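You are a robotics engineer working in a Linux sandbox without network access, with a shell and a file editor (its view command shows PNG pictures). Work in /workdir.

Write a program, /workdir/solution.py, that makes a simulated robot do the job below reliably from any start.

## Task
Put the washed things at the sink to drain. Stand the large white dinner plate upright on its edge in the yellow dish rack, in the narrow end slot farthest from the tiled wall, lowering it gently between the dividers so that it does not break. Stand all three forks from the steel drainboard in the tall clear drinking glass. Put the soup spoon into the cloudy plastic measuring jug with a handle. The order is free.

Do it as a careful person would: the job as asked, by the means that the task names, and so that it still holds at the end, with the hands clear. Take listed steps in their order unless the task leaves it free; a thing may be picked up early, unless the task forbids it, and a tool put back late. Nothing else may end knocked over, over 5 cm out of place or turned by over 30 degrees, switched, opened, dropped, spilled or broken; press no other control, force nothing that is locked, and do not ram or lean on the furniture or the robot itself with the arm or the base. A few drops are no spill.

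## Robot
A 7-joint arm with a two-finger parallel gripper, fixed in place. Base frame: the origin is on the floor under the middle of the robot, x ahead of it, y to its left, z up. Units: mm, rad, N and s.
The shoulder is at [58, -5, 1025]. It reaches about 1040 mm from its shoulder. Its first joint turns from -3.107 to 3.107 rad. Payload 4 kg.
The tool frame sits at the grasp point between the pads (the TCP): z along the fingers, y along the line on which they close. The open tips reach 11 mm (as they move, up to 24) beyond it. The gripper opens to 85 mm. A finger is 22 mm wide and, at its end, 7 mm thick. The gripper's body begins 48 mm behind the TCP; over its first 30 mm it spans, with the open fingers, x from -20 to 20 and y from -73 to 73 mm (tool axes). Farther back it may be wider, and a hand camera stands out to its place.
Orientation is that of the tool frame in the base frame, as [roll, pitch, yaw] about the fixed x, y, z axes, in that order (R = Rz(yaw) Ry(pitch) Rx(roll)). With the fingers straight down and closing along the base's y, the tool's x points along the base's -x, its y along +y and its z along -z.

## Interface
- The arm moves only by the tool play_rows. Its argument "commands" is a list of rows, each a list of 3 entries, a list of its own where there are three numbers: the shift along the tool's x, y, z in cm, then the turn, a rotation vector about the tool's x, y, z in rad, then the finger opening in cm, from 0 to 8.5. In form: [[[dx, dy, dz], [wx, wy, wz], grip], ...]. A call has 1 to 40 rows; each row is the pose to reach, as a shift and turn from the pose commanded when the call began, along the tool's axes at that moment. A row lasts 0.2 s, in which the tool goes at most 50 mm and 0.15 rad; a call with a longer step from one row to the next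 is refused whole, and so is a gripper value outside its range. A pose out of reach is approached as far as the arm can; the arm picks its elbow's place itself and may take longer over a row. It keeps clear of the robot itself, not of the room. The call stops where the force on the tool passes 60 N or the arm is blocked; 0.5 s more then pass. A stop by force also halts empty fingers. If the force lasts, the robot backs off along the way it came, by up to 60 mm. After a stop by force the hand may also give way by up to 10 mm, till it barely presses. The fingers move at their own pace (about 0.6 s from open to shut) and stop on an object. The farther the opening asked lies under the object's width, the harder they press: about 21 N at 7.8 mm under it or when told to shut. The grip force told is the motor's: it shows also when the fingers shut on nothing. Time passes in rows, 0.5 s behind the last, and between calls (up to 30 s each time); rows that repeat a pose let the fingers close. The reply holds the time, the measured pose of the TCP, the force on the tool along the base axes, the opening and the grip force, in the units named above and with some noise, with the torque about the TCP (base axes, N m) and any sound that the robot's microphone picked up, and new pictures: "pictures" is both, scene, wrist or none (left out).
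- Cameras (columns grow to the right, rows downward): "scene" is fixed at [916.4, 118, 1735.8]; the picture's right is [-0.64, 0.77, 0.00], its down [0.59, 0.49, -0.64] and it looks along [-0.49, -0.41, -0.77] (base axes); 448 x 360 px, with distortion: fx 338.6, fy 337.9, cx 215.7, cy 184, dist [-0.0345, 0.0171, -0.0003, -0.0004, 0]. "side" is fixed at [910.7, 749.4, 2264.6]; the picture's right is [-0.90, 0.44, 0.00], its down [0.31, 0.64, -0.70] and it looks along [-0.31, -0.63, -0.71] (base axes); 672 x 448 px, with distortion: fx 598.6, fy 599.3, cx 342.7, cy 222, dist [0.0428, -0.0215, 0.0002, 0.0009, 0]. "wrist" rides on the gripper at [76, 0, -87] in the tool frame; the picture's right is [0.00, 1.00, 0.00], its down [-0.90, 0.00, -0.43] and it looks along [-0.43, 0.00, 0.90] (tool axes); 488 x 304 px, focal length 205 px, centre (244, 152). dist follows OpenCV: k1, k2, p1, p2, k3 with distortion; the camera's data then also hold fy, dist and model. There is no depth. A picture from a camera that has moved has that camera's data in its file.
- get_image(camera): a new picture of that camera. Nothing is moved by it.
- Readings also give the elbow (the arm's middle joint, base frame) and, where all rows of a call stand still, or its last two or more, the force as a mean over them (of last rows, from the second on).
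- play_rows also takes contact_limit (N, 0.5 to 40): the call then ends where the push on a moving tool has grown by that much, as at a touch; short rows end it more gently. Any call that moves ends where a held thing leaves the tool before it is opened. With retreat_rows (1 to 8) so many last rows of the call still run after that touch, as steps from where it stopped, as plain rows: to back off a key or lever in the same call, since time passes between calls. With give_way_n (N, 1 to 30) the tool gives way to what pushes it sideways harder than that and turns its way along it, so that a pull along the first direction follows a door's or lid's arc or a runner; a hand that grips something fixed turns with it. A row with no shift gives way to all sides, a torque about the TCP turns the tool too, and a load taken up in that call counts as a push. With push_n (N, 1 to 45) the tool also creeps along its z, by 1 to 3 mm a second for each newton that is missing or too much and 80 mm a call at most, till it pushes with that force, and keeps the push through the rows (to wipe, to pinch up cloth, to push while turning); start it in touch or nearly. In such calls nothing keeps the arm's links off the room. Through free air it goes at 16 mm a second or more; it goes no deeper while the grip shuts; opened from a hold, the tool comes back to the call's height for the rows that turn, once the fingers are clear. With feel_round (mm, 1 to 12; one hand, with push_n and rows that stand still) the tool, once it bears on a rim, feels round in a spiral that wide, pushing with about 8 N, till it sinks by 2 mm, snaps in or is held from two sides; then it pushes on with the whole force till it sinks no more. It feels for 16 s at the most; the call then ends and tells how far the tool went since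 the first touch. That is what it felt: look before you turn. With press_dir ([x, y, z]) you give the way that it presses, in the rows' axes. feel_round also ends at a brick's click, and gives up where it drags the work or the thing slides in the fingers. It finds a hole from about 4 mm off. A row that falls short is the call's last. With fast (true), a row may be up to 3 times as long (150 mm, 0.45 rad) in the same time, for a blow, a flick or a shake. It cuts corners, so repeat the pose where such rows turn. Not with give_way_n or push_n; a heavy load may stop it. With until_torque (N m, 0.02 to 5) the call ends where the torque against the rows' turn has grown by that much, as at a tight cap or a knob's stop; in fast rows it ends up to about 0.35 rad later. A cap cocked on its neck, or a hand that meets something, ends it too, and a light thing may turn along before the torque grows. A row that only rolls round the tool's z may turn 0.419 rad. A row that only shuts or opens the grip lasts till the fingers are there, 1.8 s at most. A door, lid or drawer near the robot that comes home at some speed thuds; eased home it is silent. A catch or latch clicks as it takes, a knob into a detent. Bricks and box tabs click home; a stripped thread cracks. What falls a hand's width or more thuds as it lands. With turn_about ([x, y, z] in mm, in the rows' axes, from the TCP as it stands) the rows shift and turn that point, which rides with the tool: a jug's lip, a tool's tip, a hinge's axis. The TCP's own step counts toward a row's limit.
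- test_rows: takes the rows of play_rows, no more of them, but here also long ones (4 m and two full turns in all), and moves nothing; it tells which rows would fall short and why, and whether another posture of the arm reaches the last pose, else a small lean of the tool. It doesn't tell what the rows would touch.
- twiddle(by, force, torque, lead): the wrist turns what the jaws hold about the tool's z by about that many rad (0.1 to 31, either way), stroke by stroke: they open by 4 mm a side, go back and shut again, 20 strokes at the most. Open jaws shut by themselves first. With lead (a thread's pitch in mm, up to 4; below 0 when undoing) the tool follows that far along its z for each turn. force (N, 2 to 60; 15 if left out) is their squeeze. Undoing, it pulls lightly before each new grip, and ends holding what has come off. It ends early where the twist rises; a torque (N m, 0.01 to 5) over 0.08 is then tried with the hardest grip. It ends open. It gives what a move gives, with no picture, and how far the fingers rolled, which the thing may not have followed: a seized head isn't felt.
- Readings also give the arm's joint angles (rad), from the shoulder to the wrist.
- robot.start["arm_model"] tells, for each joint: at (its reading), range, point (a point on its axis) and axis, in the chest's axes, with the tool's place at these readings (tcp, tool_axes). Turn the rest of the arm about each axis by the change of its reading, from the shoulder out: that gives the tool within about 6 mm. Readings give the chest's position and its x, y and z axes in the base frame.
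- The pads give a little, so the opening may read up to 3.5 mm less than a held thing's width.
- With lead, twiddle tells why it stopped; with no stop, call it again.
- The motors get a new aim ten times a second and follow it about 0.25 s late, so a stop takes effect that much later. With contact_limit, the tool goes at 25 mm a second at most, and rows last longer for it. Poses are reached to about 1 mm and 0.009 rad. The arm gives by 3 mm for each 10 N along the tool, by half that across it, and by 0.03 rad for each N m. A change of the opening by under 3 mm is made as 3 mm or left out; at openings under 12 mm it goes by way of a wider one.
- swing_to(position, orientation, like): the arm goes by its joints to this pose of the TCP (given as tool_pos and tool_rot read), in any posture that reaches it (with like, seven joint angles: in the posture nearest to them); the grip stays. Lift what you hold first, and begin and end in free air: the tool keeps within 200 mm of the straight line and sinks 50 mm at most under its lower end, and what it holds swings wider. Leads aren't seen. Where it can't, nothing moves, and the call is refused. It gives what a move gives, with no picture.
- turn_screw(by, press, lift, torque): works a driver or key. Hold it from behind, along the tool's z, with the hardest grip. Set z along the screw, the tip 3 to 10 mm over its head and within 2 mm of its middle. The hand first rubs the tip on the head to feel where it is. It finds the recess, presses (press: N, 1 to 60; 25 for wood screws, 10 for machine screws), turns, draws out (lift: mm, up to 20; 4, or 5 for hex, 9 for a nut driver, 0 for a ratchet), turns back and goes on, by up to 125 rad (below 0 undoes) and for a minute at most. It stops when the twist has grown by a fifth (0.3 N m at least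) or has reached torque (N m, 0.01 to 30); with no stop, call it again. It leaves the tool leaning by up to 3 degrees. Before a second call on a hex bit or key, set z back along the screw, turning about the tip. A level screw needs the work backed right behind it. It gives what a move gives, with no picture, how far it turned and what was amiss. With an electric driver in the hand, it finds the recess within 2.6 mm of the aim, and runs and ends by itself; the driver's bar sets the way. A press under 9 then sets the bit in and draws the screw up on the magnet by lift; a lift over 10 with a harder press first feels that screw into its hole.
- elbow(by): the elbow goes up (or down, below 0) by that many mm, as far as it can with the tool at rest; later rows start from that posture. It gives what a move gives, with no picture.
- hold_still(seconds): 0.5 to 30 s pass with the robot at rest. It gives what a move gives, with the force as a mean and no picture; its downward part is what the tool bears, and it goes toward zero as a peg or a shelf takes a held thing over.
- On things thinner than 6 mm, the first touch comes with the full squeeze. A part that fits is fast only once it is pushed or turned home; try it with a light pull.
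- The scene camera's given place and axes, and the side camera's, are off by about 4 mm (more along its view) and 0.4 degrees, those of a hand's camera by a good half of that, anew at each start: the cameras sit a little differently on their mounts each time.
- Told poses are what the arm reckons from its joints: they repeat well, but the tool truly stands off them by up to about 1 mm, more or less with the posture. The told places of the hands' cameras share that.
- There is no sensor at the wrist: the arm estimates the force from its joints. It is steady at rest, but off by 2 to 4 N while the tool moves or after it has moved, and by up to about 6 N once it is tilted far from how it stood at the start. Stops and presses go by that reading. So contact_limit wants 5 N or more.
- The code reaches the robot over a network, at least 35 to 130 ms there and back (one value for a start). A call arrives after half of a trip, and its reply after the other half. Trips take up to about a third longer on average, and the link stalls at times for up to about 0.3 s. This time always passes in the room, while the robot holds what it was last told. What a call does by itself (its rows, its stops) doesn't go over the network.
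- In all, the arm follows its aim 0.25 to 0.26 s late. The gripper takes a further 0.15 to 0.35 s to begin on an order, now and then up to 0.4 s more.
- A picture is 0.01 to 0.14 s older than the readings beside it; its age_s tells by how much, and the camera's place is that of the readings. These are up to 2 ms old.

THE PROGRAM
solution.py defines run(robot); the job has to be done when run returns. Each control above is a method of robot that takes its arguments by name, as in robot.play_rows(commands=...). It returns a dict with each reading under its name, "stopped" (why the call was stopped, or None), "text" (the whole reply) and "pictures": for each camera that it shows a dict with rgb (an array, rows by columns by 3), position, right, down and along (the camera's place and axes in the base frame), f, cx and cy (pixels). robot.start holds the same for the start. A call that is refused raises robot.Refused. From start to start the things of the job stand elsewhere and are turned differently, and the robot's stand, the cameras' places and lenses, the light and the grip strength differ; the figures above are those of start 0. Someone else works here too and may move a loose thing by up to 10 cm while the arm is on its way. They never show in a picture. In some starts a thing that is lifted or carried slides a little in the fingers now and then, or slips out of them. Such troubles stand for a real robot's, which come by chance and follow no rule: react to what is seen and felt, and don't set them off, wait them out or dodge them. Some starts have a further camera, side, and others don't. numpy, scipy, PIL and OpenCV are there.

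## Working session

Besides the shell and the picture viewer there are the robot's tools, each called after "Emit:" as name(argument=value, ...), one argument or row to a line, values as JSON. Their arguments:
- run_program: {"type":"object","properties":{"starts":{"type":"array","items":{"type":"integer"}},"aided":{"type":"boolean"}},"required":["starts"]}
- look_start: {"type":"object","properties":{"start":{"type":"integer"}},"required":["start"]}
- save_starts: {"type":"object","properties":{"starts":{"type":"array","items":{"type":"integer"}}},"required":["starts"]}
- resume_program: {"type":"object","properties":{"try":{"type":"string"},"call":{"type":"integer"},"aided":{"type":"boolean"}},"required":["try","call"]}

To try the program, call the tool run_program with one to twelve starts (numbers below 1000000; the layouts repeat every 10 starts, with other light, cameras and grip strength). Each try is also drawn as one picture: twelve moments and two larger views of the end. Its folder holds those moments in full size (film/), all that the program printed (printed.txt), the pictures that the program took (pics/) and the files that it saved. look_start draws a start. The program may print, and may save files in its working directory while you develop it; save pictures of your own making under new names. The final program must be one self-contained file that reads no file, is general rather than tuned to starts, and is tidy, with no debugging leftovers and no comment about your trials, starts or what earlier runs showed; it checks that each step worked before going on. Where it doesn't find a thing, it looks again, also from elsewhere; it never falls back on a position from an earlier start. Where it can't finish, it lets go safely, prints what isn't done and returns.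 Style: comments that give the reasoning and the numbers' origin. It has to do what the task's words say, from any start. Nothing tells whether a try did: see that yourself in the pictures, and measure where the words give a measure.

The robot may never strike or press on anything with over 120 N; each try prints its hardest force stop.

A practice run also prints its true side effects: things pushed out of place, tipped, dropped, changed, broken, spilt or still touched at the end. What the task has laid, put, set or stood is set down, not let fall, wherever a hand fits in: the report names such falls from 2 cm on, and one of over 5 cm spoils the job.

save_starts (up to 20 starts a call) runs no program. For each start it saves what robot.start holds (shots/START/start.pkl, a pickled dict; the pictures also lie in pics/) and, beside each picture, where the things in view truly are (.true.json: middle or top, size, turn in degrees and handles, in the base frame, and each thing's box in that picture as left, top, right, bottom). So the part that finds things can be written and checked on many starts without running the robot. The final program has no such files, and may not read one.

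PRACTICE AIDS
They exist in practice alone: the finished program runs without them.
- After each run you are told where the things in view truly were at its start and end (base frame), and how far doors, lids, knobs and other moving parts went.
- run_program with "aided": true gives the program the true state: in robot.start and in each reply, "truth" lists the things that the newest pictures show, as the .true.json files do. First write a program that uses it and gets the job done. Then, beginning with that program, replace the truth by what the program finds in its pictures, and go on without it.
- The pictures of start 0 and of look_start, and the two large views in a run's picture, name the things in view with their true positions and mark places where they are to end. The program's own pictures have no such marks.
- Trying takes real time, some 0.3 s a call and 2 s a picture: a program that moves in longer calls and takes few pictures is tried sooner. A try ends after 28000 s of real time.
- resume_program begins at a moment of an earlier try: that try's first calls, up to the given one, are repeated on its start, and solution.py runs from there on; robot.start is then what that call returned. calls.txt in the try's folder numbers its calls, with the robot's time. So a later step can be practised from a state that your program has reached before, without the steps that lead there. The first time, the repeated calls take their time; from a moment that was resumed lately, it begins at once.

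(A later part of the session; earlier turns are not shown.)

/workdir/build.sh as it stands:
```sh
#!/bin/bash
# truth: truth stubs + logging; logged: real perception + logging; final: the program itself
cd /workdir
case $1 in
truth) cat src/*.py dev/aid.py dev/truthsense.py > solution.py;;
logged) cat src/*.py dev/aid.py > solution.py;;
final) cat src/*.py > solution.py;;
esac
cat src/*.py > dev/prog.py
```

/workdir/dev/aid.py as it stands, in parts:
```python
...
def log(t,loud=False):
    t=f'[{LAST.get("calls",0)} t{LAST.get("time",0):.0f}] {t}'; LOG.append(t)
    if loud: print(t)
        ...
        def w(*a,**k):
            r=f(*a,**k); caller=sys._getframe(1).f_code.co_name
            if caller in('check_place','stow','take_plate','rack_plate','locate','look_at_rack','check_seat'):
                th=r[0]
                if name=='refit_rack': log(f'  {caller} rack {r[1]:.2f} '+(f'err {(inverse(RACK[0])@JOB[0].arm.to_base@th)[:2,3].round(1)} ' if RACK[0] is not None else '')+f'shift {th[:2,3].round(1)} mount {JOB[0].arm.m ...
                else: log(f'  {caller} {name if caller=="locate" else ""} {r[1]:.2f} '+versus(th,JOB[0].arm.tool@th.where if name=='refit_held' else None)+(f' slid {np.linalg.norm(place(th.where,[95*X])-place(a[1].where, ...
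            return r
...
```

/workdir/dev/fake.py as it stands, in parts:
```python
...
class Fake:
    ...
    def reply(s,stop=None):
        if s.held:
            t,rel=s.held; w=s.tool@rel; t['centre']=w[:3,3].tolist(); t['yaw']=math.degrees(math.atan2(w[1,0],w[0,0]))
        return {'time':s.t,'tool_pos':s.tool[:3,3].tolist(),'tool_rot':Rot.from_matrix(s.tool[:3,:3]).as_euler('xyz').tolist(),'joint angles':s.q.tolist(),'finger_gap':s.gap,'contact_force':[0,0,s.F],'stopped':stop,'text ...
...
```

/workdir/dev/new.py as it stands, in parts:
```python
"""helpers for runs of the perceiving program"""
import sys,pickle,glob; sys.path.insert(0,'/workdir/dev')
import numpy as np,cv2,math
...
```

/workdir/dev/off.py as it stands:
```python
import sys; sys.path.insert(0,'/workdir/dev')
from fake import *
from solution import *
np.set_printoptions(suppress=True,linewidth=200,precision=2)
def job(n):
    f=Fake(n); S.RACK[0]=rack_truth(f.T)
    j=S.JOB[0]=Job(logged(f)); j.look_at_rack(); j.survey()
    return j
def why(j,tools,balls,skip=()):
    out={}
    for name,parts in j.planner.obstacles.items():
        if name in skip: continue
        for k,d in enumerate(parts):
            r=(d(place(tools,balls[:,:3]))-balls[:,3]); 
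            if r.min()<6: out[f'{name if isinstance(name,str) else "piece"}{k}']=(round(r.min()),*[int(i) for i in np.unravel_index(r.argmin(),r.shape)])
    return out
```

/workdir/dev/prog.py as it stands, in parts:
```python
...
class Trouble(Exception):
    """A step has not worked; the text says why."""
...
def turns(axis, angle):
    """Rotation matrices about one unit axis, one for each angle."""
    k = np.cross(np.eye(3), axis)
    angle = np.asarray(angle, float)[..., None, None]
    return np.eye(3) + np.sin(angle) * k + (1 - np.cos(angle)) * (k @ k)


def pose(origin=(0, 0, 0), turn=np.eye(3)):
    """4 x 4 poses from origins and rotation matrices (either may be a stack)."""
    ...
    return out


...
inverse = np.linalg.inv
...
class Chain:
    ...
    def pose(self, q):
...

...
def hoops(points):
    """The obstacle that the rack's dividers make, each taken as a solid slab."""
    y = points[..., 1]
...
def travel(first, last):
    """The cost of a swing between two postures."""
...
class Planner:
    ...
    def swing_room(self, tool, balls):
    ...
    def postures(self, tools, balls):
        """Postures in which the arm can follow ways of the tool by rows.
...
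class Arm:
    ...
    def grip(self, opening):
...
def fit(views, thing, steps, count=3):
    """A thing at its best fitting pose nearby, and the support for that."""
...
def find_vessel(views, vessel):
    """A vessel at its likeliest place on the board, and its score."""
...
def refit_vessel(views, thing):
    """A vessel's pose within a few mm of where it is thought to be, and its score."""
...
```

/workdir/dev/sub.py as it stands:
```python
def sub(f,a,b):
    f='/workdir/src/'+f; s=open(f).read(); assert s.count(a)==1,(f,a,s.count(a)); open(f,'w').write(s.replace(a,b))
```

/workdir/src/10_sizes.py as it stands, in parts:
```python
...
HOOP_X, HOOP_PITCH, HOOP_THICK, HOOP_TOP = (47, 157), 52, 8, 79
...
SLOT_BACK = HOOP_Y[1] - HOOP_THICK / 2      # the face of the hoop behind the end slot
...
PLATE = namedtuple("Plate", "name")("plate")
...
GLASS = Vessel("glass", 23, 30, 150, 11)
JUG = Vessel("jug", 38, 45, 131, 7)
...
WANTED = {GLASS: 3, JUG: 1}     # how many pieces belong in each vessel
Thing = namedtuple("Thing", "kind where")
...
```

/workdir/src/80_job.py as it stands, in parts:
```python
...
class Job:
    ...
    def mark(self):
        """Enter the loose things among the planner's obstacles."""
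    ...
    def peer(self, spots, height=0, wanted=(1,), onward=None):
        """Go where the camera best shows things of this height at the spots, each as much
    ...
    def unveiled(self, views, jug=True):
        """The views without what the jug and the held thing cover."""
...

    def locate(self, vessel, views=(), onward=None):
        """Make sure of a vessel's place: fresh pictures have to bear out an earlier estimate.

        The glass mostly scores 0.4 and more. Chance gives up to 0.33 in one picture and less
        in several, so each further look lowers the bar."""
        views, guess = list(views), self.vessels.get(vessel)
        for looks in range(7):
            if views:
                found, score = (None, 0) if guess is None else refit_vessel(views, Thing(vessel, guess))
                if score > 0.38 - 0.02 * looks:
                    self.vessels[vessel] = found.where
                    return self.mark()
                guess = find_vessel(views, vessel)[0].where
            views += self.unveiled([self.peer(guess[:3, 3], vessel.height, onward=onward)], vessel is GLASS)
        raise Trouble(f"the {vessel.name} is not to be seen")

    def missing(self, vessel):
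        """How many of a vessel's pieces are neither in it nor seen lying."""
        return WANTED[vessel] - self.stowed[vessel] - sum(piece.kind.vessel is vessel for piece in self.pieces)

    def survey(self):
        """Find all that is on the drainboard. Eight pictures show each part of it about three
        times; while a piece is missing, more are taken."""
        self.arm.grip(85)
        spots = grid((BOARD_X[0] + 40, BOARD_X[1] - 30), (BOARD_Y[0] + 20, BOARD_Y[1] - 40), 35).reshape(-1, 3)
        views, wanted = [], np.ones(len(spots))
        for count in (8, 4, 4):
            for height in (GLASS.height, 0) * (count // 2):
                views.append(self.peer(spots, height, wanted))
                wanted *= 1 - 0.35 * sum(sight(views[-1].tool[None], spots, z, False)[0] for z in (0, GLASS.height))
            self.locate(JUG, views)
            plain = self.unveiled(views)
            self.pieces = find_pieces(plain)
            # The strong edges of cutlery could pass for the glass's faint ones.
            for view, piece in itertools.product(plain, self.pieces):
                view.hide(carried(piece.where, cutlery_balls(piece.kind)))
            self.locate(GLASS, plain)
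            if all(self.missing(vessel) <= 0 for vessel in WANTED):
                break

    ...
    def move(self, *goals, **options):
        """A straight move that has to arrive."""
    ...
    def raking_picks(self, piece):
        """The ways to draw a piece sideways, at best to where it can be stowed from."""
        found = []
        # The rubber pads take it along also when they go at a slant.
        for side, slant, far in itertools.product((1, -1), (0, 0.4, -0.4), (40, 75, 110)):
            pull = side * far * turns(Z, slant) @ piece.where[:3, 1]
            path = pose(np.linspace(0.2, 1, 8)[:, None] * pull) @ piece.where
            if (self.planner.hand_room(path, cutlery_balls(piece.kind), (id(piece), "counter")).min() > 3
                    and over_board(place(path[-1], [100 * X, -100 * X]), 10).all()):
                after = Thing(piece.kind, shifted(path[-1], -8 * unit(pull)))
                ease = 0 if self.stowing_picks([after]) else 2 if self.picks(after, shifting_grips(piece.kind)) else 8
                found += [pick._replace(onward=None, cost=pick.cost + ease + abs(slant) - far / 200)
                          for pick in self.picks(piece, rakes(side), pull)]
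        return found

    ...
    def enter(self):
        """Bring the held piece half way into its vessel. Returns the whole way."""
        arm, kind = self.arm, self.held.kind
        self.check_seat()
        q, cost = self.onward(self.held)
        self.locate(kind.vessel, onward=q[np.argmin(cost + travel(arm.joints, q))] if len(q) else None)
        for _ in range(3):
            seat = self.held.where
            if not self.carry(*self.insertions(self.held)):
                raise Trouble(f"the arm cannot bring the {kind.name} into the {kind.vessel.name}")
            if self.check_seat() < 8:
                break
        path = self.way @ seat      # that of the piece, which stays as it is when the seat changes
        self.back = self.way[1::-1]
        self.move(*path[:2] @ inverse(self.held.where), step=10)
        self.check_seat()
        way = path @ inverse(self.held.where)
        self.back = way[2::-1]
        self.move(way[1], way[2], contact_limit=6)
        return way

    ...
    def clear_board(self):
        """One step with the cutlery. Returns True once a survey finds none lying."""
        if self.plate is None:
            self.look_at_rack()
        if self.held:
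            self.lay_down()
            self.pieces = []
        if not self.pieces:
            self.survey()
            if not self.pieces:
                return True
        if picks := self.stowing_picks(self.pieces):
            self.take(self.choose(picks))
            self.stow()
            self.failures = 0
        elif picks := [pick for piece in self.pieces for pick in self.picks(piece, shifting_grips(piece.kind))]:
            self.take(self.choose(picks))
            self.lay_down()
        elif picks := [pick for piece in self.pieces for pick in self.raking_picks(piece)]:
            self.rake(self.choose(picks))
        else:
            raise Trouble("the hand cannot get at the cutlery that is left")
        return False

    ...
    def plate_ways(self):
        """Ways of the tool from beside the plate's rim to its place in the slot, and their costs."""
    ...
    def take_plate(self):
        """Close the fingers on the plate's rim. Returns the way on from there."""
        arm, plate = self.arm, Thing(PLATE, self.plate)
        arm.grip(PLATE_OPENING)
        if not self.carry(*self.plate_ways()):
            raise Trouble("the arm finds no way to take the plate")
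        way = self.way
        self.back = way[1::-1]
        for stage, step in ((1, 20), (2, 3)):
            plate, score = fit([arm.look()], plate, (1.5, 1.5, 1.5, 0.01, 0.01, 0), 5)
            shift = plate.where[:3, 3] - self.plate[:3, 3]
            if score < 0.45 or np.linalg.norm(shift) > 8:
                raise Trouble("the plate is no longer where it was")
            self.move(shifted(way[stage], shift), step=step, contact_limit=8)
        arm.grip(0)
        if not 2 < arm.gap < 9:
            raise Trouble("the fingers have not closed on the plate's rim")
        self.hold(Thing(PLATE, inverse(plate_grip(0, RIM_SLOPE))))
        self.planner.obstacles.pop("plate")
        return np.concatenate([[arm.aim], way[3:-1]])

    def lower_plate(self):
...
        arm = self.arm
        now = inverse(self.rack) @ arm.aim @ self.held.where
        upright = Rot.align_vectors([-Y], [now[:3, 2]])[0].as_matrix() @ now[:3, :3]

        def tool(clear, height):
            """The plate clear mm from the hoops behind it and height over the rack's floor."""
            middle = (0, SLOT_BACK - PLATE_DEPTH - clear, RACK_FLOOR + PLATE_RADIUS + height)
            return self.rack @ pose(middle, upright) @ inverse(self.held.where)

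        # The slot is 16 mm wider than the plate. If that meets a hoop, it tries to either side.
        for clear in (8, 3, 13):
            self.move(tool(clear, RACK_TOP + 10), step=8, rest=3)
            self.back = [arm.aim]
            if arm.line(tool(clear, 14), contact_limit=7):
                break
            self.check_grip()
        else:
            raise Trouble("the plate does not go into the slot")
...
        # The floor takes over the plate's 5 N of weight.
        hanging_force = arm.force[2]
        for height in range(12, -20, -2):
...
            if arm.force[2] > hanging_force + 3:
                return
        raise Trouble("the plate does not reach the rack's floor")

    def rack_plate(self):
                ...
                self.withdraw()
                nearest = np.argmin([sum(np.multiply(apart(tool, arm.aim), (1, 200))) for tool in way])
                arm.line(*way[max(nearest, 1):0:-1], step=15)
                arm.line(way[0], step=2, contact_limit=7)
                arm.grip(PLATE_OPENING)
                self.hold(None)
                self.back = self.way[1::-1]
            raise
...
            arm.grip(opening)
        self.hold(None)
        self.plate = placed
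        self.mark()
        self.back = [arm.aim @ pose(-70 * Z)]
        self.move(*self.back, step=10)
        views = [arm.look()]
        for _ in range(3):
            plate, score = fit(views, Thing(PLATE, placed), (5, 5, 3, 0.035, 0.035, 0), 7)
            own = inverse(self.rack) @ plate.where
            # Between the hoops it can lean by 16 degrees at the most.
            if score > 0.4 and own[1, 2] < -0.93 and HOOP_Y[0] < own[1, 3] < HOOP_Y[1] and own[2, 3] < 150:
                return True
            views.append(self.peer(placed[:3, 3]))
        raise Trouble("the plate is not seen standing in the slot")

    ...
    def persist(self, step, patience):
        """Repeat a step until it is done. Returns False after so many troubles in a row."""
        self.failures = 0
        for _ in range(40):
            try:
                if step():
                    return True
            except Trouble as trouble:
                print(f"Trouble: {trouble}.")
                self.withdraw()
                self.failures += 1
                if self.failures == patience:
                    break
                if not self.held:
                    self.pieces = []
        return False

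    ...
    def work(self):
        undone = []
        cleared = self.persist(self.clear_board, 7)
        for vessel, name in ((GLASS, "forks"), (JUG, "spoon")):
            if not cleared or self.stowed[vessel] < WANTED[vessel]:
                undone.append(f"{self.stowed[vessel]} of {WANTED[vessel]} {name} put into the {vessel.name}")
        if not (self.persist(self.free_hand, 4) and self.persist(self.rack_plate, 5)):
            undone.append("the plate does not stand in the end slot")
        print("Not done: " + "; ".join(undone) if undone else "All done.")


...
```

```bash
cd /workdir && python - <<'E'
import sys; sys.path.insert(0,'/workdir/dev')
from sub import sub
sub('80_job.py','''        """Set the plate down in the slot that it hangs over, with its back against the hoops.

        Left to tip back by more than a few degrees, it would slide out at the foot."""
''','''        """Set the plate down in the slot that it hangs over, with its back at the hoops."""
''')
sub('80_job.py',"self.move(tool(1, 14), step=2, rest=3)","self.move(tool(2, 14), step=2, rest=3)")
sub('80_job.py',"self.move(tool(1, height), step=1, rest=3)","self.move(tool(2, height), step=1, rest=3)")
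sub('80_job.py','''        placed = arm.tool @ self.held.where
        for opening in (12, 24, 50):
            arm.grip(opening)
''','''        # Let go, it leans back over the hoops by 14 degrees, until its foot meets those in
        # front. It follows the rear finger there, so the hand opens little by little.
        hinge = self.rack @ pose((0, SLOT_BACK, HOOP_TOP))
        placed = hinge @ pose(turn=turns(X, -0.22)) @ inverse(hinge) @ arm.tool @ self.held.where
        for opening in range(13, 86, 8):
            arm.grip(opening)
''')
sub('80_job.py',"fit(views, Thing(PLATE, placed @ pose(-8 * Z)), (6, 6, 4, 0.04, 0.04, 0), 7)","fit(views, Thing(PLATE, placed), (5, 5, 3, 0.035, 0.035, 0), 7)")
E
./build.sh logged
cat > dev/sum.sh <<'E'
# compact summary of logged runs
cd /workdir
for d in runs/$1*; do echo "== $d $(tail -1 $d/log.txt)"; grep -E "!!|STOP|REFUS|SOUND|RAKE|rack_plate|Error" $d/log.txt | cut -c1-${2:-130}; done
E
```

```text
(no output)
```

Emit:
run_program(
  starts=[59,51,52,53,54],
  aided=true,
)

```text
start 59: the program ran to its end; ended at 1555 s after 625 calls; force stops 0; side effects: none; picture: runs/013_start59/film.png
truly, at the start (base frame, mm): dinner plate middle [558.0, -248.0, 945.0], turned -135.0 degrees; dish rack's front slot top [545.0, -80.0, 861.0], turned -135.0 degrees; fork middle [347.0, -757.0, 857.0], turned -35.0 degrees; tall glass middle [369.0, -344.0, 925.0], turned -34.0 degrees; fork middle [482.0, -549.0, 857.0], turned 9.0 degrees; fork middle [202.0, -460.0, 857.0], turned -126.0 degrees; soup spoon middle [183.0, -390.0, 857.0], turned -135.0 degrees; measuring jug middle [303.0, -523.0, 915.0], turned 44.0 degrees
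truly, at the end (base frame, mm): dinner plate middle [552.0, -100.0, 975.0], turned 55.0 degrees; dish rack's front slot top [545.0, -80.0, 861.0], turned -135.0 degrees; fork middle [371.0, -334.0, 956.0], turned 77.0 degrees; tall glass middle [369.0, -343.0, 925.0], turned -34.0 degrees; fork middle [367.0, -350.0, 955.0], turned 78.0 degrees; fork middle [364.0, -357.0, 956.0], turned 78.0 degrees; soup spoon middle [340.0, -518.0, 945.0], turned 137.0 degrees; measuring jug middle [303.0, -523.0, 915.0], turned 44.0 degrees; dish rack middle [655.0, -191.0, 900.0], turned -135.0 degrees; spray gun lever middle [863.0, -222.0, 1258.0], turned to -0.0 degrees (shut 0.0, open 11.0); spray gun middle [897.0, -215.0, 1282.0], turned -135.0 degrees; mixer tap lever middle [921.0, -210.0, 1072.0], turned to 0.0 degrees (shut 0.0, open 48.0); spray hose middle [762.0, -184.0, 1506.0]
truly, parts that move: spray gun lever turns from 0 (shut) to 11 (open) degrees: -0 at the start, -0 to -0 on the way, -0 at the end; mixer tap lever turns from 0 (shut) to 48 (open) degrees: 0 at the start, 0 to 0 on the way, 0 at the end; dishwasher hood turns from 0 (shut) to 56 (open) degrees: -0 at the start, -0 to -0 on the way, -0 at the end; hood casing slides from 0 (shut) to 420 (open) mm: -0 at the start, -0 to -0 on the way, -0 at the end
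Trouble: the fork is no longer where it was.
Trouble: the fork has slipped out of the fingers.
Trouble: the fork has slipped out of the fingers.
Trouble: the fork has slipped out of the fingers.
Trouble: the fork has slipped out of the fingers.
All done.
[625 t1555] END pictures 157 cpu 399

start 51: the program ran to its end; ended at 720 s after 303 calls; force stops 0; side effects: none; picture: runs/013_start51/film.png
truly, at the start (base frame, mm): dinner plate middle [523.0, -283.0, 945.0], turned -135.0 degrees; dish rack's front slot top [510.0, -116.0, 861.0], turned -135.0 degrees; fork middle [341.0, -670.0, 857.0], turned 142.0 degrees; tall glass middle [329.0, -343.0, 925.0], turned -131.0 degrees; fork middle [371.0, -501.0, 857.0], turned -174.0 degrees; fork middle [151.0, -618.0, 857.0], turned -34.0 degrees; soup spoon middle [204.0, -419.0, 857.0], turned -120.0 degrees; measuring jug middle [555.0, -626.0, 915.0], turned 69.0 degrees; dish rack middle [620.0, -226.0, 900.0], turned -135.0 degrees
truly, at the end (base frame, mm): dinner plate middle [519.0, -133.0, 975.0], turned 55.0 degrees; dish rack's front slot top [510.0, -116.0, 861.0], turned -135.0 degrees; fork middle [324.0, -348.0, 956.0], turned 62.0 degrees; tall glass middle [328.0, -343.0, 925.0], turned -131.0 degrees; fork middle [320.0, -355.0, 956.0], turned 62.0 degrees; fork middle [329.0, -339.0, 956.0], turned 62.0 degrees; soup spoon middle [585.0, -614.0, 944.0], turned 147.0 degrees; measuring jug middle [555.0, -626.0, 915.0], turned 69.0 degrees; dish rack middle [620.0, -226.0, 900.0], turned -135.0 degrees; spray gun lever middle [828.0, -257.0, 1258.0], turned to -0.0 degrees (shut 0.0, open 11.0); spray gun middle [861.0, -251.0, 1282.0], turned -135.0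 degrees; spray hose middle [727.0, -220.0, 1506.0]; mixer tap lever middle [886.0, -246.0, 1072.0], turned to 0.0 degrees (shut 0.0, open 48.0)
truly, parts that move: spray gun lever turns from 0 (shut) to 11 (open) degrees: -0 at the start, -0 to -0 on the way, -0 at the end; mixer tap lever turns from 0 (shut) to 48 (open) degrees: 0 at the start, 0 to 0 on the way, 0 at the end; dishwasher hood turns from 0 (shut) to 56 (open) degrees: -0 at the start, -0 to -0 on the way, -0 at the end; hood casing slides from 0 (shut) to 420 (open) mm: -0 at the start, -0 to -0 on the way, -0 at the end
Trouble: the fork is no longer where it was.
All done.
[303 t720] END pictures 72 cpu 121

start 52: the program ran to its end; ended at 879 s after 356 calls; force stops 0; side effects: none; picture: runs/013_start52/film.png
truly, at the start (base frame, mm): dinner plate middle [558.0, -248.0, 945.0], turned -135.0 degrees; dish rack's front slot top [545.0, -80.0, 861.0], turned -135.0 degrees; fork middle [472.0, -601.0, 857.0], turned -79.0 degrees; tall glass middle [332.0, -283.0, 925.0], turned 122.0 degrees; fork middle [254.0, -450.0, 857.0], turned 41.0 degrees; fork middle [154.0, -555.0, 857.0], turned -48.0 degrees; soup spoon middle [183.0, -390.0, 857.0], turned -135.0 degrees; measuring jug middle [638.0, -575.0, 915.0], turned 134.0 degrees
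truly, at the end (base frame, mm): dinner plate middle [554.0, -98.0, 975.0], turned 55.0 degrees; dish rack's front slot top [545.0, -81.0, 861.0], turned -135.0 degrees; fork middle [346.0, -279.0, 956.0], turned -171.0 degrees; tall glass middle [330.0, -282.0, 925.0], turned 121.0 degrees; fork middle [337.0, -279.0, 956.0], turned -171.0 degrees; fork middle [328.0, -283.0, 956.0], turned -171.0 degrees; soup spoon middle [641.0, -569.0, 946.0], turned 143.0 degrees; measuring jug middle [638.0, -575.0, 915.0], turned 134.0 degrees; dish rack middle [655.0, -191.0, 900.0], turned -135.0 degrees; spray gun lever middle [863.0, -222.0, 1258.0], turned to -0.0 degrees (shut 0.0, open 11.0); spray gun middle [897.0, -215.0, 1282.0], turned -135.0 degrees; mixer tap lever middle [921.0, -210.0, 1072.0], turned to 0.0 degrees (shut 0.0, open 48.0); spray hose middle [762.0, -184.0, 1506.0]
truly, parts that move: spray gun lever turns from 0 (shut) to 11 (open) degrees: -0 at the start, -0 to -0 on the way, -0 at the end; mixer tap lever turns from 0 (shut) to 48 (open) degrees: 0 at the start, 0 to 0 on the way, 0 at the end; dishwasher hood turns from 0 (shut) to 56 (open) degrees: -0 at the start, -0 to -0 on the way, -0 at the end; hood casing slides from 0 (shut) to 420 (open) mm: -0 at the start, -0 to -0 on the way, -0 at the end
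Trouble: the fork is no longer where it was.
Trouble: the fork has slipped out of the fingers.
All done.
[356 t879] END pictures 92 cpu 206

start 53: the program ran to its end; ended at 685 s after 292 calls; force stops 0; side effects: none; picture: runs/013_start53/film.png
truly, at the start (base frame, mm): dinner plate middle [488.0, -248.0, 945.0], turned -135.0 degrees; dish rack's front slot top [474.0, -80.0, 861.0], turned -135.0 degrees; fork middle [215.0, -659.0, 857.0], turned -77.0 degrees; tall glass middle [212.0, -254.0, 925.0], turned -37.0 degrees; fork middle [203.0, -483.0, 857.0], turned -135.0 degrees; fork middle [220.0, -372.0, 857.0], turned -134.0 degrees; soup spoon middle [92.0, -377.0, 857.0], turned -127.0 degrees; measuring jug middle [350.0, -428.0, 915.0], turned 45.0 degrees
truly, at the end (base frame, mm): dinner plate middle [483.0, -99.0, 975.0], turned 55.0 degrees; dish rack's front slot top [474.0, -81.0, 861.0], turned -135.0 degrees; fork middle [228.0, -257.0, 956.0], turned 169.0 degrees; tall glass middle [212.0, -255.0, 925.0], turned -36.0 degrees; fork middle [220.0, -255.0, 956.0], turned 169.0 degrees; fork middle [210.0, -255.0, 956.0], turned 169.0 degrees; soup spoon middle [347.0, -497.0, 943.0], turned 91.0 degrees; measuring jug middle [328.0, -494.0, 915.0], turned 46.0 degrees; dish rack middle [585.0, -191.0, 900.0], turned -135.0 degrees; spray gun lever middle [792.0, -222.0, 1258.0], turned to -0.0 degrees (shut 0.0, open 11.0); spray gun middle [826.0, -216.0, 1282.0], turned -135.0 degrees; mixer tap lever middle [850.0, -210.0, 1072.0], turned to 0.0 degrees (shut 0.0, open 48.0); spray hose middle [691.0, -184.0, 1506.0]
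truly, parts that move: spray gun lever turns from 0 (shut) to 11 (open) degrees: -0 at the start, -0 to -0 on the way, -0 at the end; mixer tap lever turns from 0 (shut) to 48 (open) degrees: 0 at the start, 0 to 0 on the way, 0 at the end; dishwasher hood turns from 0 (shut) to 56 (open) degrees: -0 at the start, -0 to -0 on the way, -0 at the end; hood casing slides from 0 (shut) to 420 (open) mm: -0 at the start, -0 to -0 on the way, -0 at the end
All done.
[292 t685] END pictures 68 cpu 96

start 54: the program ran to its end; ended at 1148 s after 490 calls; force stops 0; side effects: none; picture: runs/013_start54/film.png
truly, at the start (base frame, mm): dinner plate middle [594.0, -212.0, 945.0], turned -135.0 degrees; dish rack's front slot top [580.0, -45.0, 861.0], turned -135.0 degrees; fork middle [325.0, -616.0, 857.0], turned -105.0 degrees; tall glass middle [418.0, -330.0, 925.0], turned -173.0 degrees; fork middle [409.0, -469.0, 857.0], turned 122.0 degrees; fork middle [176.0, -446.0, 857.0], turned -123.0 degrees; soup spoon middle [283.0, -247.0, 857.0], turned 41.0 degrees; measuring jug middle [616.0, -529.0, 915.0], turned -145.0 degrees
truly, at the end (base frame, mm): dinner plate middle [590.0, -62.0, 975.0], turned 55.0 degrees; dish rack's front slot top [580.0, -45.0, 861.0], turned -135.0 degrees; fork middle [434.0, -333.0, 956.0], turned 163.0 degrees; tall glass middle [419.0, -329.0, 925.0], turned -175.0 degrees; fork middle [416.0, -328.0, 956.0], turned 163.0 degrees; fork middle [426.0, -333.0, 956.0], turned 163.0 degrees; soup spoon middle [606.0, -566.0, 946.0], turned 117.0 degrees; measuring jug middle [616.0, -529.0, 915.0], turned -144.0 degrees; dish rack middle [691.0, -155.0, 900.0], turned -135.0 degrees; spray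 gun lever middle [898.0, -187.0, 1258.0], turned to -0.0 degrees (shut 0.0, open 11.0); spray gun middle [932.0, -180.0, 1282.0], turned -135.0 degrees; mixer tap lever middle [956.0, -175.0, 1072.0], turned to 0.0 degrees (shut 0.0, open 48.0); spray hose middle [797.0, -149.0, 1506.0]
truly, parts that move: spray gun lever turns from 0 (shut) to 11 (open) degrees: -0 at the start, -0 to -0 on the way, -0 at the end; mixer tap lever turns from 0 (shut) to 48 (open) degrees: 0 at the start, 0 to 0 on the way, 0 at the end; dishwasher hood turns from 0 (shut) to 56 (open) degrees: -0 at the start, -0 to -0 on the way, -0 at the end; hood casing slides from 0 (shut) to 420 (open) mm: -0 at the start, -0 to -0 on the way, -0 at the end
Trouble: the fork is no longer where it was.
Trouble: the arm cannot bring the spoon into the jug.
Trouble: the arm cannot bring the spoon into the jug.
Trouble: the fork has slipped out of the fingers.
Trouble: the fork has slipped out of the fingers.
Trouble: the fork has slipped out of the fingers.
All done.
[490 t1148] END pictures 126 cpu 164
```

```bash
cd /workdir; bash dev/sum.sh 013; grep -E "TAKE |RAKE|LAY|!!|TRUE|STOP|gap" runs/013_start59/log.txt | grep -v check_seat | cut -c1-130 | sed -n 9,100p
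```

```text
== runs/013_start51 [303 t720] END pictures 72 cpu 121
[186 t470] !! take: the fork is no longer where it was
[303 t720]   rack_plate  0.64 plate [   4. -137.  125.] err [-1.3 -0.1 -0.2] tilt 76
== runs/013_start52 [356 t879] END pictures 92 cpu 206
[103 t249] !! take: the fork is no longer where it was
[176 t433] RAKE fork [613. -93.] 87deg at x 3 lean 12 cost 0.5
[222 t573] take STOP stopped in row 15: the held thing left the tool; t F [-1.1, 0.1, -0.3] z 180.7 gap 0.0
[222 t573] !! take: the fork has slipped out of the fingers
[356 t879]   rack_plate  0.63 plate [   8. -138.  126.] err [-0.1  0.2  1. ] tilt 77
== runs/013_start53 [292 t685] END pictures 68 cpu 96
[292 t685]   rack_plate  0.62 plate [  10. -137.  126.] err [-0.7 -1.2  0.7] tilt 77
== runs/013_start54 [490 t1148] END pictures 126 cpu 164
[69 t157] !! take: the fork is no longer where it was
[108 t250] !! stow: the arm cannot bring the spoon into the jug
[151 t352] !! stow: the arm cannot bring the spoon into the jug
[218 t515] take STOP stopped in row 6: the held thing left the tool; th F [1.0, 0.5, -2.0] z 82.3 gap 0.0
[218 t515] !! take: the fork has slipped out of the fingers
[269 t640] take STOP stopped in row 9: the held thing left the tool; th F [0.4, 2.7, 0.6] z 116.8 gap 0.0
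[269 t640] !! take: the fork has slipped out of the fingers
[362 t877] take STOP stopped in row 5: the held thing left the tool; th F [-1.8, 4.0, 0.3] z 68.1 gap 0.0
[362 t877] !! take: the fork has slipped out of the fingers
[490 t1148]   rack_plate  0.67 plate [  -2. -137.  124.] err [-1.2  0.3 -1.3] tilt 76
== runs/013_start59 [625 t1555] END pictures 157 cpu 399
[63 t137] !! take: the fork is no longer where it was
[97 t216] take STOP stopped in row 8: the held thing left the tool; th F [0.8, 0.3, 0.6] z 99.7 gap 0.0
[97 t216] !! take: the fork has slipped out of the fingers
[173 t406] RAKE fork [378. 131.] 144deg at x 3 lean 12 cost 2.2
[224 t557] lay_down REFUSED it found no way there; nothing moved [-0.91  0.22  0.06  1.6  -1.62  0.26  1.62] [-0.91  0.19  0.03  1
[225 t557] lay_down REFUSED it found no way there; nothing moved [-0.91  0.22  0.06  1.6  -1.62  0.26  1.62] [-0.9   0.1   0.01  1
[243 t603] take STOP stopped in row 5: the held thing left the tool; th F [5.5, -1.4, -0.8] z 71.5 gap 0.0
[243 t603] !! take: the fork has slipped out of the fingers
[277 t680] take/come_down REFUSED it found no way there; nothing moved [-0.79  0.54  0.01  0.56 -1.69 -0.53  1.6 ] [-0.62  0.85  0
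[287 t700] take STOP stopped in row 5: the held thing left the tool; th F [2.3, -2.8, -0.9] z 62.6 gap 0.0
[287 t700] !! take: the fork has slipped out of the fingers
[346 t834] RAKE fork [619. 180.] 100deg at x 5 lean 28 cost 4.6
[380 t925] RAKE fork [536. 182.] 117deg at x 3 lean 42 cost 2.7
[416 t1031] RAKE fork [477. 157.] 94deg at x 5 lean 12 cost 3.0
[467 t1179] take STOP stopped in row 12: the held thing left the tool; t F [1.7, -1.2, -0.4] z 137.8 gap 0.0
[467 t1179] !! take: the fork has slipped out of the fingers
[625 t1555]   rack_plate  0.65 plate [  11. -139.  126.] err [-1.8 -0.6  0.8] tilt 77
[32 t68] TAKE spoon [ 477. -193.] 0deg at x -54 lean 42 cost 1.2
[42 t92]   board 0.1 gap 16.0
[58 t124] TAKE fork [ 513. -130.] 9deg at x -56 lean 28 cost 2.7
[63 t137]      TRUE fork [ 424. -171.    7.] yaw 8 tilt 0 z [ 0. 15.]
[63 t137]      TRUE spoon [455.   9.  95.] yaw -88 tilt 73 z [ -1. 190.]
[63 t137] !! take: the fork is no longer where it was
[63 t137]   board 0.1 gap 30.1
[87 t189] TAKE fork [ 427. -172.] 8deg at x -3 lean 0 cost 0.5
[97 t216] take STOP stopped in row 8: the held thing left the tool; th F [0.8, 0.3, 0.6] z 99.7 gap 0.0
[97 t216] !! take: the fork has slipped out of the fingers
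[97 t216]   board 0.0 gap 0.0
[101 t225]      TRUE fork [ 409. -175.    7.] yaw 7 tilt 0 z [ 0. 15.]
[125 t277] TAKE fork [ 414. -175.] 7deg at x -3 lean 0 cost 0.6
[136 t309]   board 0.0 gap 10.9
[136 t309] LAY_DOWN
[141 t328] TAKE fork [ 544. -164.] 8deg at x -54 lean 42 cost 2.6
[150 t355]      TRUE fork [ 540. -163.    7.] yaw 8 tilt 0 z [ 0. 15.]
[156 t367]   board 0.0 gap 15.7
[173 t406] RAKE fork [378. 131.] 144deg at x 3 lean 12 cost 2.2
[178 t448]      TRUE fork [320. -89. 104.] yaw -146 tilt 76 z [  6. 201.]
[188 t471]      TRUE fork [415. 187.   7.] yaw 147 tilt 0 z [ 0. 15.]
[210 t515] TAKE fork [418. 184.] 147deg at x 17 lean 36 cost 2.6
[221 t548]   board 0.1 gap 9.3
[221 t548] LAY_DOWN
[233 t584] TAKE fork [439. 180.] 23deg at x -54 lean 42 cost 2.4
[237 t594]      TRUE fork [434. 181.   7.] yaw 23 tilt 0 z [ 0. 15.]
[243 t603] take STOP stopped in row 5: the held thing left the tool; th F [5.5, -1.4, -0.8] z 71.5 gap 0.0
[243 t603] !! take: the fork has slipped out of the fingers
[243 t603]   board -0.1 gap 0.0
[272 t662] TAKE fork [436. 176.] 24deg at x -54 lean 42 cost 3.3
[287 t700] take STOP stopped in row 5: the held thing left the tool; th F [2.3, -2.8, -0.9] z 62.6 gap 0.0
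[287 t700] !! take: the fork has slipped out of the fingers
[287 t700]   board 0.0 gap 0.0
[292 t712]      TRUE fork [432. 179.   7.] yaw 24 tilt 0 z [ 0. 15.]
[313 t755] TAKE fork [433. 175.] 24deg at x -54 lean 42 cost 2.9
[324 t786]   board 0.0 gap 15.7
[346 t834] RAKE fork [619. 180.] 100deg at x 5 lean 28 cost 4.6
[360 t888]      TRUE fork [534. 185.   7.] yaw 117 tilt 0 z [ 0. 15.]
[380 t925] RAKE fork [536. 182.] 117deg at x 3 lean 42 cost 2.7
[395 t990]      TRUE fork [476. 159.   7.] yaw 94 tilt 0 z [ 0. 15.]
[416 t1031] RAKE fork [477. 157.] 94deg at x 5 lean 12 cost 3.0
[436 t1114]      TRUE fork [544. 165.   7.] yaw 99 tilt 0 z [ 0. 15.]
[455 t1147] TAKE fork [545. 163.] 98deg at x -1 lean 18 cost 1.1
[467 t1179] take STOP stopped in row 12: the held thing left the tool; t F [1.7, -1.2, -0.4] z 137.8 gap 0.0
[467 t1179] !! take: the fork has slipped out of the fingers
[467 t1179]   board -0.0 gap 0.0
[472 t1189]      TRUE fork [554. 115.   7.] yaw 103 tilt 177 z [-6. 20.]
[508 t1270] TAKE upturned fork [554. 114.] 104deg at x -1 lean 18 cost 2.4
[521 t1310]   board 0.2 gap 10.2
[521 t1310] LAY_DOWN
[528 t1336] TAKE upturned fork [ 434. -176.] 22deg at x -54 lean 42 cost 4.2
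[533 t1350]      TRUE fork [ 429. -175.    7.] yaw 22 tilt 177 z [-6. 20.]
[539 t1363]   board 0.1 gap 16.3
[563 t1421]      TRUE fork [303. -99. 106.] yaw -148 tilt 92 z [  8. 205.]
[596 t1499]   azimuth 227 gap 7.7
[625 t1555]      TRUE plate [   9. -137.  125.] yaw -170 tilt 77 z [-43. 293.]
```

```bash
cd /workdir && cut -c1-130 runs/013_start54/log.txt | grep -vE "piece |check_place" | sed -n 9,80p; grep -E "TRUE jug|locate|stow" runs/013_start53/log.txt | cut -c1-130 | head -20
```

```text
[6 t10]   look_at_rack rack 0.47 err [5.7 0.9] shift [ 0.6 -4.5] mount [ 1.3  1.5 -3.3]
[6 t10]   look_at_rack  0.77 plate [103. -33.  95.] err [ 0.4  0.2 -0.5] tilt 2
[6 t10] SURVEY
[30 t62]   locate find_vessel 0.74 jug [309. 210.  65.] err [-1.8 -1.1  0. ] tilt 0
[32 t66]   locate refit_vessel 0.73 jug [310. 210.  65.] err [-1.6 -0.8  0. ] tilt 0
[32 t66]   locate find_vessel 0.60 glass [310. -69.  75.] err [0.  0.3 0. ] tilt 0
[34 t74]   locate refit_vessel 0.60 glass [310. -69.  75.] err [0.2 0.3 0. ] tilt 0
[34 t74] TAKE fork [578.  66.] 30deg at x -54 lean 42 cost 1.8
[47 t106]   board -0.2 gap 15.6
[47 t106] STOW
[48 t106]   check_seat  0.67 fork [578.  67. 182.] err [0.  0.7 0.3] tilt 0 slid 2 gap 15.6
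[51 t113]   locate refit_vessel 0.53 glass [308. -68.  75.] err [-1.8  1.6  0. ] tilt 0
[54 t118]   check_seat  0.51 fork [304. -61. 324.] err [-0.4  0.8  0.5] tilt 96 slid 21 gap 15.6
[56 t121]   check_seat  0.48 fork [308. -68. 323.] err [-0.3  0.9  0.3] tilt 88 slid 2 gap 15.6
[58 t124]   check_seat  0.51 fork [309. -69. 261.] err [-0.3  0.9  0.6] tilt 89 slid 1 gap 15.6
[60 t130]   stow  0.54 glass [311. -68.  75.] err [0.6 1.8 0. ] tilt 0
[64 t141] TAKE fork [ 565. -158.] 12deg at x -54 lean 42 cost 2.2
[69 t157]      TRUE fork [308. -59. 105.] yaw -55 tilt 80 z [  7. 203.]
[69 t157]      TRUE fork [519. -92.   7.] yaw 17 tilt 0 z [ 0. 15.]
[69 t157] !! take: the fork is no longer where it was
[69 t157]   board -0.2 gap 27.6
[70 t165] SURVEY
[91 t205]   locate refit_vessel 0.69 jug [310. 210.  65.] err [-0.8 -1.4  0. ] tilt 0
[91 t205]   locate refit_vessel 0.48 glass [312. -69.  75.] err [1.9 0.4 0. ] tilt 0
[91 t205] TAKE spoon [ 349. -224.] 176deg at x -55 lean 35 cost 2.7
[103 t241]   board 0.4 gap 15.9
[103 t241] STOW
[104 t241]   check_seat  0.51 spoon [ 352. -224.  168.] err [3.1 0.2 5.4] tilt 17 slid 34 gap 15.9
[108 t250]   locate refit_vessel 0.53 jug [309. 211.  65.] err [-1.6  0.1  0. ] tilt 0
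[108 t250] !! stow: the arm cannot bring the spoon into the jug
[108 t250] LAY_DOWN
[113 t271] SURVEY
[118 t280]      TRUE spoon [479. 192.   7.] yaw 109 tilt 0 z [ 0. 15.]
[133 t307]   locate refit_vessel 0.60 jug [310. 210.  65.] err [-1.6 -0.6  0. ] tilt 0
[133 t307]   locate refit_vessel 0.53 glass [311. -69.  75.] err [0.6 0.8 0. ] tilt 0
[133 t307] TAKE spoon [473. 189.] 109deg at x -54 lean 42 cost 2.5
[143 t337]   board -0.0 gap 15.6
[143 t337] STOW
[144 t337]   check_seat  0.70 spoon [474. 190. 182.] err [0.5 0.6 0.1] tilt 1 slid 2 gap 15.6
[147 t342]   locate refit_vessel 0.60 jug [311. 210.  65.] err [-0.6 -1.5  0. ] tilt 0
[151 t352]   check_seat  0.65 spoon [341. 215. 325.] err [-0.3 -0.2 -1. ] tilt 89 slid 12 gap 15.2
[151 t352] !! stow: the arm cannot bring the spoon into the jug
[151 t352] LAY_DOWN
[157 t380] SURVEY
[160 t386]      TRUE spoon [497. 169.   7.] yaw 94 tilt 0 z [ 0. 15.]
[181 t431]   locate refit_vessel 0.70 jug [310. 210.  65.] err [-1.  -0.9  0. ] tilt 0
[181 t431]   locate refit_vessel 0.52 glass [312. -69.  75.] err [1.7 0.3 0. ] tilt 0
[181 t431] TAKE spoon [492. 168.] 94deg at x -54 lean 42 cost 2.7
[192 t460]   board 0.1 gap 15.6
[192 t460] STOW
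[193 t460]   check_seat  0.68 spoon [492. 168. 182.] err [-0.1  0.7 -0.1] tilt 0 slid 1 gap 15.6
[196 t465]   locate refit_vessel 0.46 jug [310. 210.  65.] err [-1.1 -1.5  0. ] tilt 0
[200 t474]   check_seat  0.72 spoon [339. 214. 321.] err [-0.3 -0.3  0. ] tilt 87 slid 5 gap 15.6
[202 t478]   check_seat  0.65 spoon [338. 212. 239.] err [-0.6  0.4 -0.2] tilt 84 slid 0 gap 15.6
[204 t483]   stow  0.49 jug [311. 212.  65.] err [-0.5  1.3  0. ] tilt 0
[208 t494] TAKE fork [515. -92.] 17deg at x -3 lean 0 cost 0.3
[212 t506]      TRUE spoon [350. 231.  96.] yaw -108 tilt 76 z [ -1. 192.]
[218 t515] take STOP stopped in row 6: the held thing left the tool; th F [1.0, 0.5, -2.0] z 82.3 gap 0.0
[218 t515] !! take: the fork has slipped out of the fingers
[218 t515]   board 0.0 gap 0.0
[219 t521] SURVEY
[222 t525]      TRUE fork [513. -94.   7.] yaw 18 tilt 0 z [ 0. 15.]
[239 t555]   locate refit_vessel 0.68 jug [310. 211.  65.] err [-0.7  0.4  0. ] tilt 0
[239 t555]   locate refit_vessel 0.55 glass [310. -69.  75.] err [0.2 0.6 0. ] tilt 0
[239 t555] TAKE fork [509. -95.] 17deg at x -3 lean 0 cost 0.2
[249 t584]   board 0.1 gap 10.8
[249 t584] LAY_DOWN
[254 t605] TAKE fork [ 476. -144.] 23deg at x -54 lean 42 cost 2.8
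[263 t630]      TRUE fork [ 474. -146.    7.] yaw 23 tilt 0 z [ 0. 15.]
[269 t640] take STOP stopped in row 9: the held thing left the tool; th F [0.4, 2.7, 0.6] z 116.8 gap 0.0
[269 t640] !! take: the fork has slipped out of the fingers
[269 t640]   board -0.3 gap 0.0
[4 t7]      TRUE jug [334.   3.  65.] yaw -180 tilt 0 z [  0. 130.]
[17 t36]      TRUE jug [395.  33.  65.] yaw -178 tilt 0 z [  0. 130.]
[28 t58]   locate find_vessel 0.30 jug [401.  32.  65.] err [ 1.6 -0.3  0. ] tilt 0
[30 t62]   locate refit_vessel 0.33 jug [401.  32.  65.] err [ 1.6 -0.3  0. ] tilt 0
[30 t62]   locate find_vessel 0.33 jug [401.  32.  65.] err [ 1.6 -0.3  0. ] tilt 0
[33 t68]   locate refit_vessel 0.36 jug [401.  32.  65.] err [ 1.6 -0.3  0. ] tilt 0
[33 t68]   locate find_vessel 0.44 glass [ 312. -217.   75.] err [-0.2  1.9  0. ] tilt 1
[35 t76]   locate refit_vessel 0.41 glass [ 312. -217.   75.] err [-0.1  1.8  0. ] tilt 1
[54 t121]   locate refit_vessel 0.47 glass [ 312. -217.   75.] err [0.2 1.8 0. ] tilt 1
[61 t136]   stow  0.46 glass [ 308. -214.   75.] err [-4.4  5.   0. ] tilt 1
[95 t225]   locate refit_vessel 0.58 jug [400.  31.  65.] err [ 0.6 -1.5 -0. ] tilt 0
[102 t238]   stow  0.39 jug [401.  33.  65.] err [ 1.6  0.2 -0. ] tilt 0
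[155 t372]   locate refit_vessel 0.33 glass [ 312. -216.   75.] err [0.1 2.5 0. ] tilt 1
[155 t372]   locate find_vessel 0.32 glass [ 308. -219.   75.] err [-3.5 -0.9  0. ] tilt 1
[157 t374]   locate refit_vessel 0.31 glass [ 312. -216.   75.] err [0.1 2.1 0. ] tilt 1
[157 t374]   locate find_vessel 0.31 glass [ 312. -216.   75.] err [-0.1  2.2  0. ] tilt 1
[160 t379]   locate refit_vessel 0.30 glass [ 311. -218.   75.] err [-0.5  0.5  0. ] tilt 1
[160 t379]   locate find_vessel 0.30 glass [ 311. -218.   75.] err [-0.7  0.4  0. ] tilt 1
[163 t385]   locate refit_vessel 0.32 glass [ 311. -218.   75.] err [-0.7  0.8  0. ] tilt 1
[171 t404]   stow  0.43 glass [ 309. -213.   75.] err [-3.1  5.8  0. ] tilt 1
```

```bash
cd /workdir && python - <<'E'
import sys; sys.path.insert(0,'/workdir/dev')
from sub import sub
s=open('src/80_job.py').read()
a=s.index('    def locate('); b=s.index('    def missing(')
s=s[:a]+'''    def locate(self, vessel, guess, onward=None):
        """Make sure of a vessel's place: fresh pictures have to bear out a guess.

        The glass mostly scores 0.4 and more. Chance gives up to 0.33 in one picture and less
        in several, so each further look lowers the bar."""
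        views = []
        for looks in range(1, 7):
            views += self.unveiled([self.peer(guess[:3, 3], vessel.height, onward=onward)], vessel is GLASS)
            found, score = refit_vessel(views, Thing(vessel, guess))
            if score > 0.38 - 0.02 * looks:
                self.vessels[vessel] = found.where
                return self.mark()
            guess = find_vessel(views, vessel)[0].where
        raise Trouble(f"the {vessel.name} is not to be seen")

'''+s[b:]
open('src/80_job.py','w').write(s)
sub('80_job.py',"self.locate(JUG, views)","self.locate(JUG, find_vessel(views, JUG)[0].where)")
sub('80_job.py',"self.locate(GLASS, plain)","self.locate(GLASS, find_vessel(plain, GLASS)[0].where)")
sub('80_job.py',"""        self.locate(kind.vessel, onward=q[np.argmin(cost + travel(arm.joints, q))] if len(q) else None)
""","""        onward = q[np.argmin(cost + travel(arm.joints, q))] if len(q) else None
        self.locate(kind.vessel, self.vessels[kind.vessel], onward)
""")
sub('80_job.py',"""            if not self.pieces:
                return True
""","""            if not self.pieces:
                if any(self.missing(vessel) > 0 for vessel in WANTED):
                    raise Trouble("a piece of cutlery is not to be seen")
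                return True
""")
sub('80_job.py',"""        # The rubber pads take it along also when they go at a slant.
""","""        # Pushed at a slant it turns by some 20 degrees, so that is for want of a straight way.
""")
sub('80_job.py',"ease + abs(slant) - far / 200","ease + 4 * bool(slant) - far / 200")
sub('80_job.py',"if not 2 < arm.gap < 9:","if not 2 < arm.gap < 12:")
sub('80_job.py',"""        self.back = [arm.aim @ pose(-70 * Z)]
""","""        self.back = [arm.aim @ pose(-130 * Z)]
""")
sub('80_job.py',"for _ in range(40):","for _ in range(60):")
sub('80_job.py',"self.persist(self.clear_board, 7)","self.persist(self.clear_board, 10)")
E
./build.sh truth
cat > dev/plates.py <<'E'
import sys; sys.path.insert(0,'/workdir/dev')
from off import *
import time
for n in map(int,sys.argv[1:]):
    j=job(n); j.pieces=[]; j.stowed={GLASS:3,JUG:1}
    print('stand',j.planner.chain.points[1].round())
    for y in (72,39,5,-28,-61,-95,-128):
        row=[]
        for x in (9,42,75,109,142,175,209):
            if math.hypot(x-109,y+28)>106: row.append('   .   '); continue
            # rests on the hoops, or with its sloping underside on the walls
            def lift(d): return max(0,np.interp(d,(76,125),(100,100-24))-78)
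            tx,ty=lift(217.5-x),lift(217.5+y)
            ax=math.atan2(tx,217.5-x+76) ; ay=math.atan2(ty,217.5+y+76)
            R=turns(Y,-ax)@turns(X,-ay); j.plate=pose((x,y,78+28+76*math.tan(ax)+76*math.tan(ay)),R); j.mark()
            ways,costs=j.plate_ways()
            j.arm.reply['finger_gap']=22
            if len(ways):
                free=j.planner.swing_room(ways[:,0],j.arm.balls)>15
                k,q,c=j.planner.postures(ways[free],j.arm.balls)
                az=sorted({round(math.degrees(math.atan2(-w[2,1,2],-w[2,0,2]))%360) for w in ways[free][k]})
            else: az=[]
            row.append(f'{az[0]:3d}-{az[-1]:3d}' if az else f' --{len(ways):3d} ')
        print(y,*row,sep='\t')
E
export OMP_NUM_THREADS=1; time (python dev/plates.py 3 > /tmp/p3.txt & python dev/plates.py 0 > /tmp/p0.txt; wait); cat /tmp/p3.txt /tmp/p0.txt
```

```text
stand [ 240. -501.  175.]
72	   .   	   .   	204-246	 --  0 	 --  6 	   .   	   .   
39	   .   	204-264	204-246	 -- 11 	 --  0 	 --  0 	   .   
5	210-270	210-270	198-264	 --  7 	 --  0 	 --  2 	 --  0 
-28	222-228	222-234	198-234	192-227	 --  3 	 --  2 	 --  0 
-61	204-204	204-204	198-216	192-215	 --  3 	 --  0 	 --  0 
-95	   .   	 -- 27 	192-204	192-203	 -- 29 	 --  0 	   .   
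-128	   .   	   .   	193-257	187-255	182-249	   .   	   .   
stand [ 289. -602.  175.]
72	   .   	   .   	222-246	215-227	212-276	   .   	   .   
39	   .   	228-264	216-246	215-239	234-270	233-269	   .   
5	246-330	222-276	216-276	209-268	207-264	238-304	 --  0 
-28	222-228	222-234	210-234	203-227	 -- 24 	255-318	 --  6 
-61	 -- 18 	 --  9 	210-216	203-215	326-326	317-324	 -- 36 
-95	   .   	 -- 33 	204-204	203-203	 -- 87 	 --105 	   .   
-128	   .   	   .   	257-277	255-269	192-331	   .   	   .   
real	0m36.409s
user	1m6.447s
sys	0m1.362s
```

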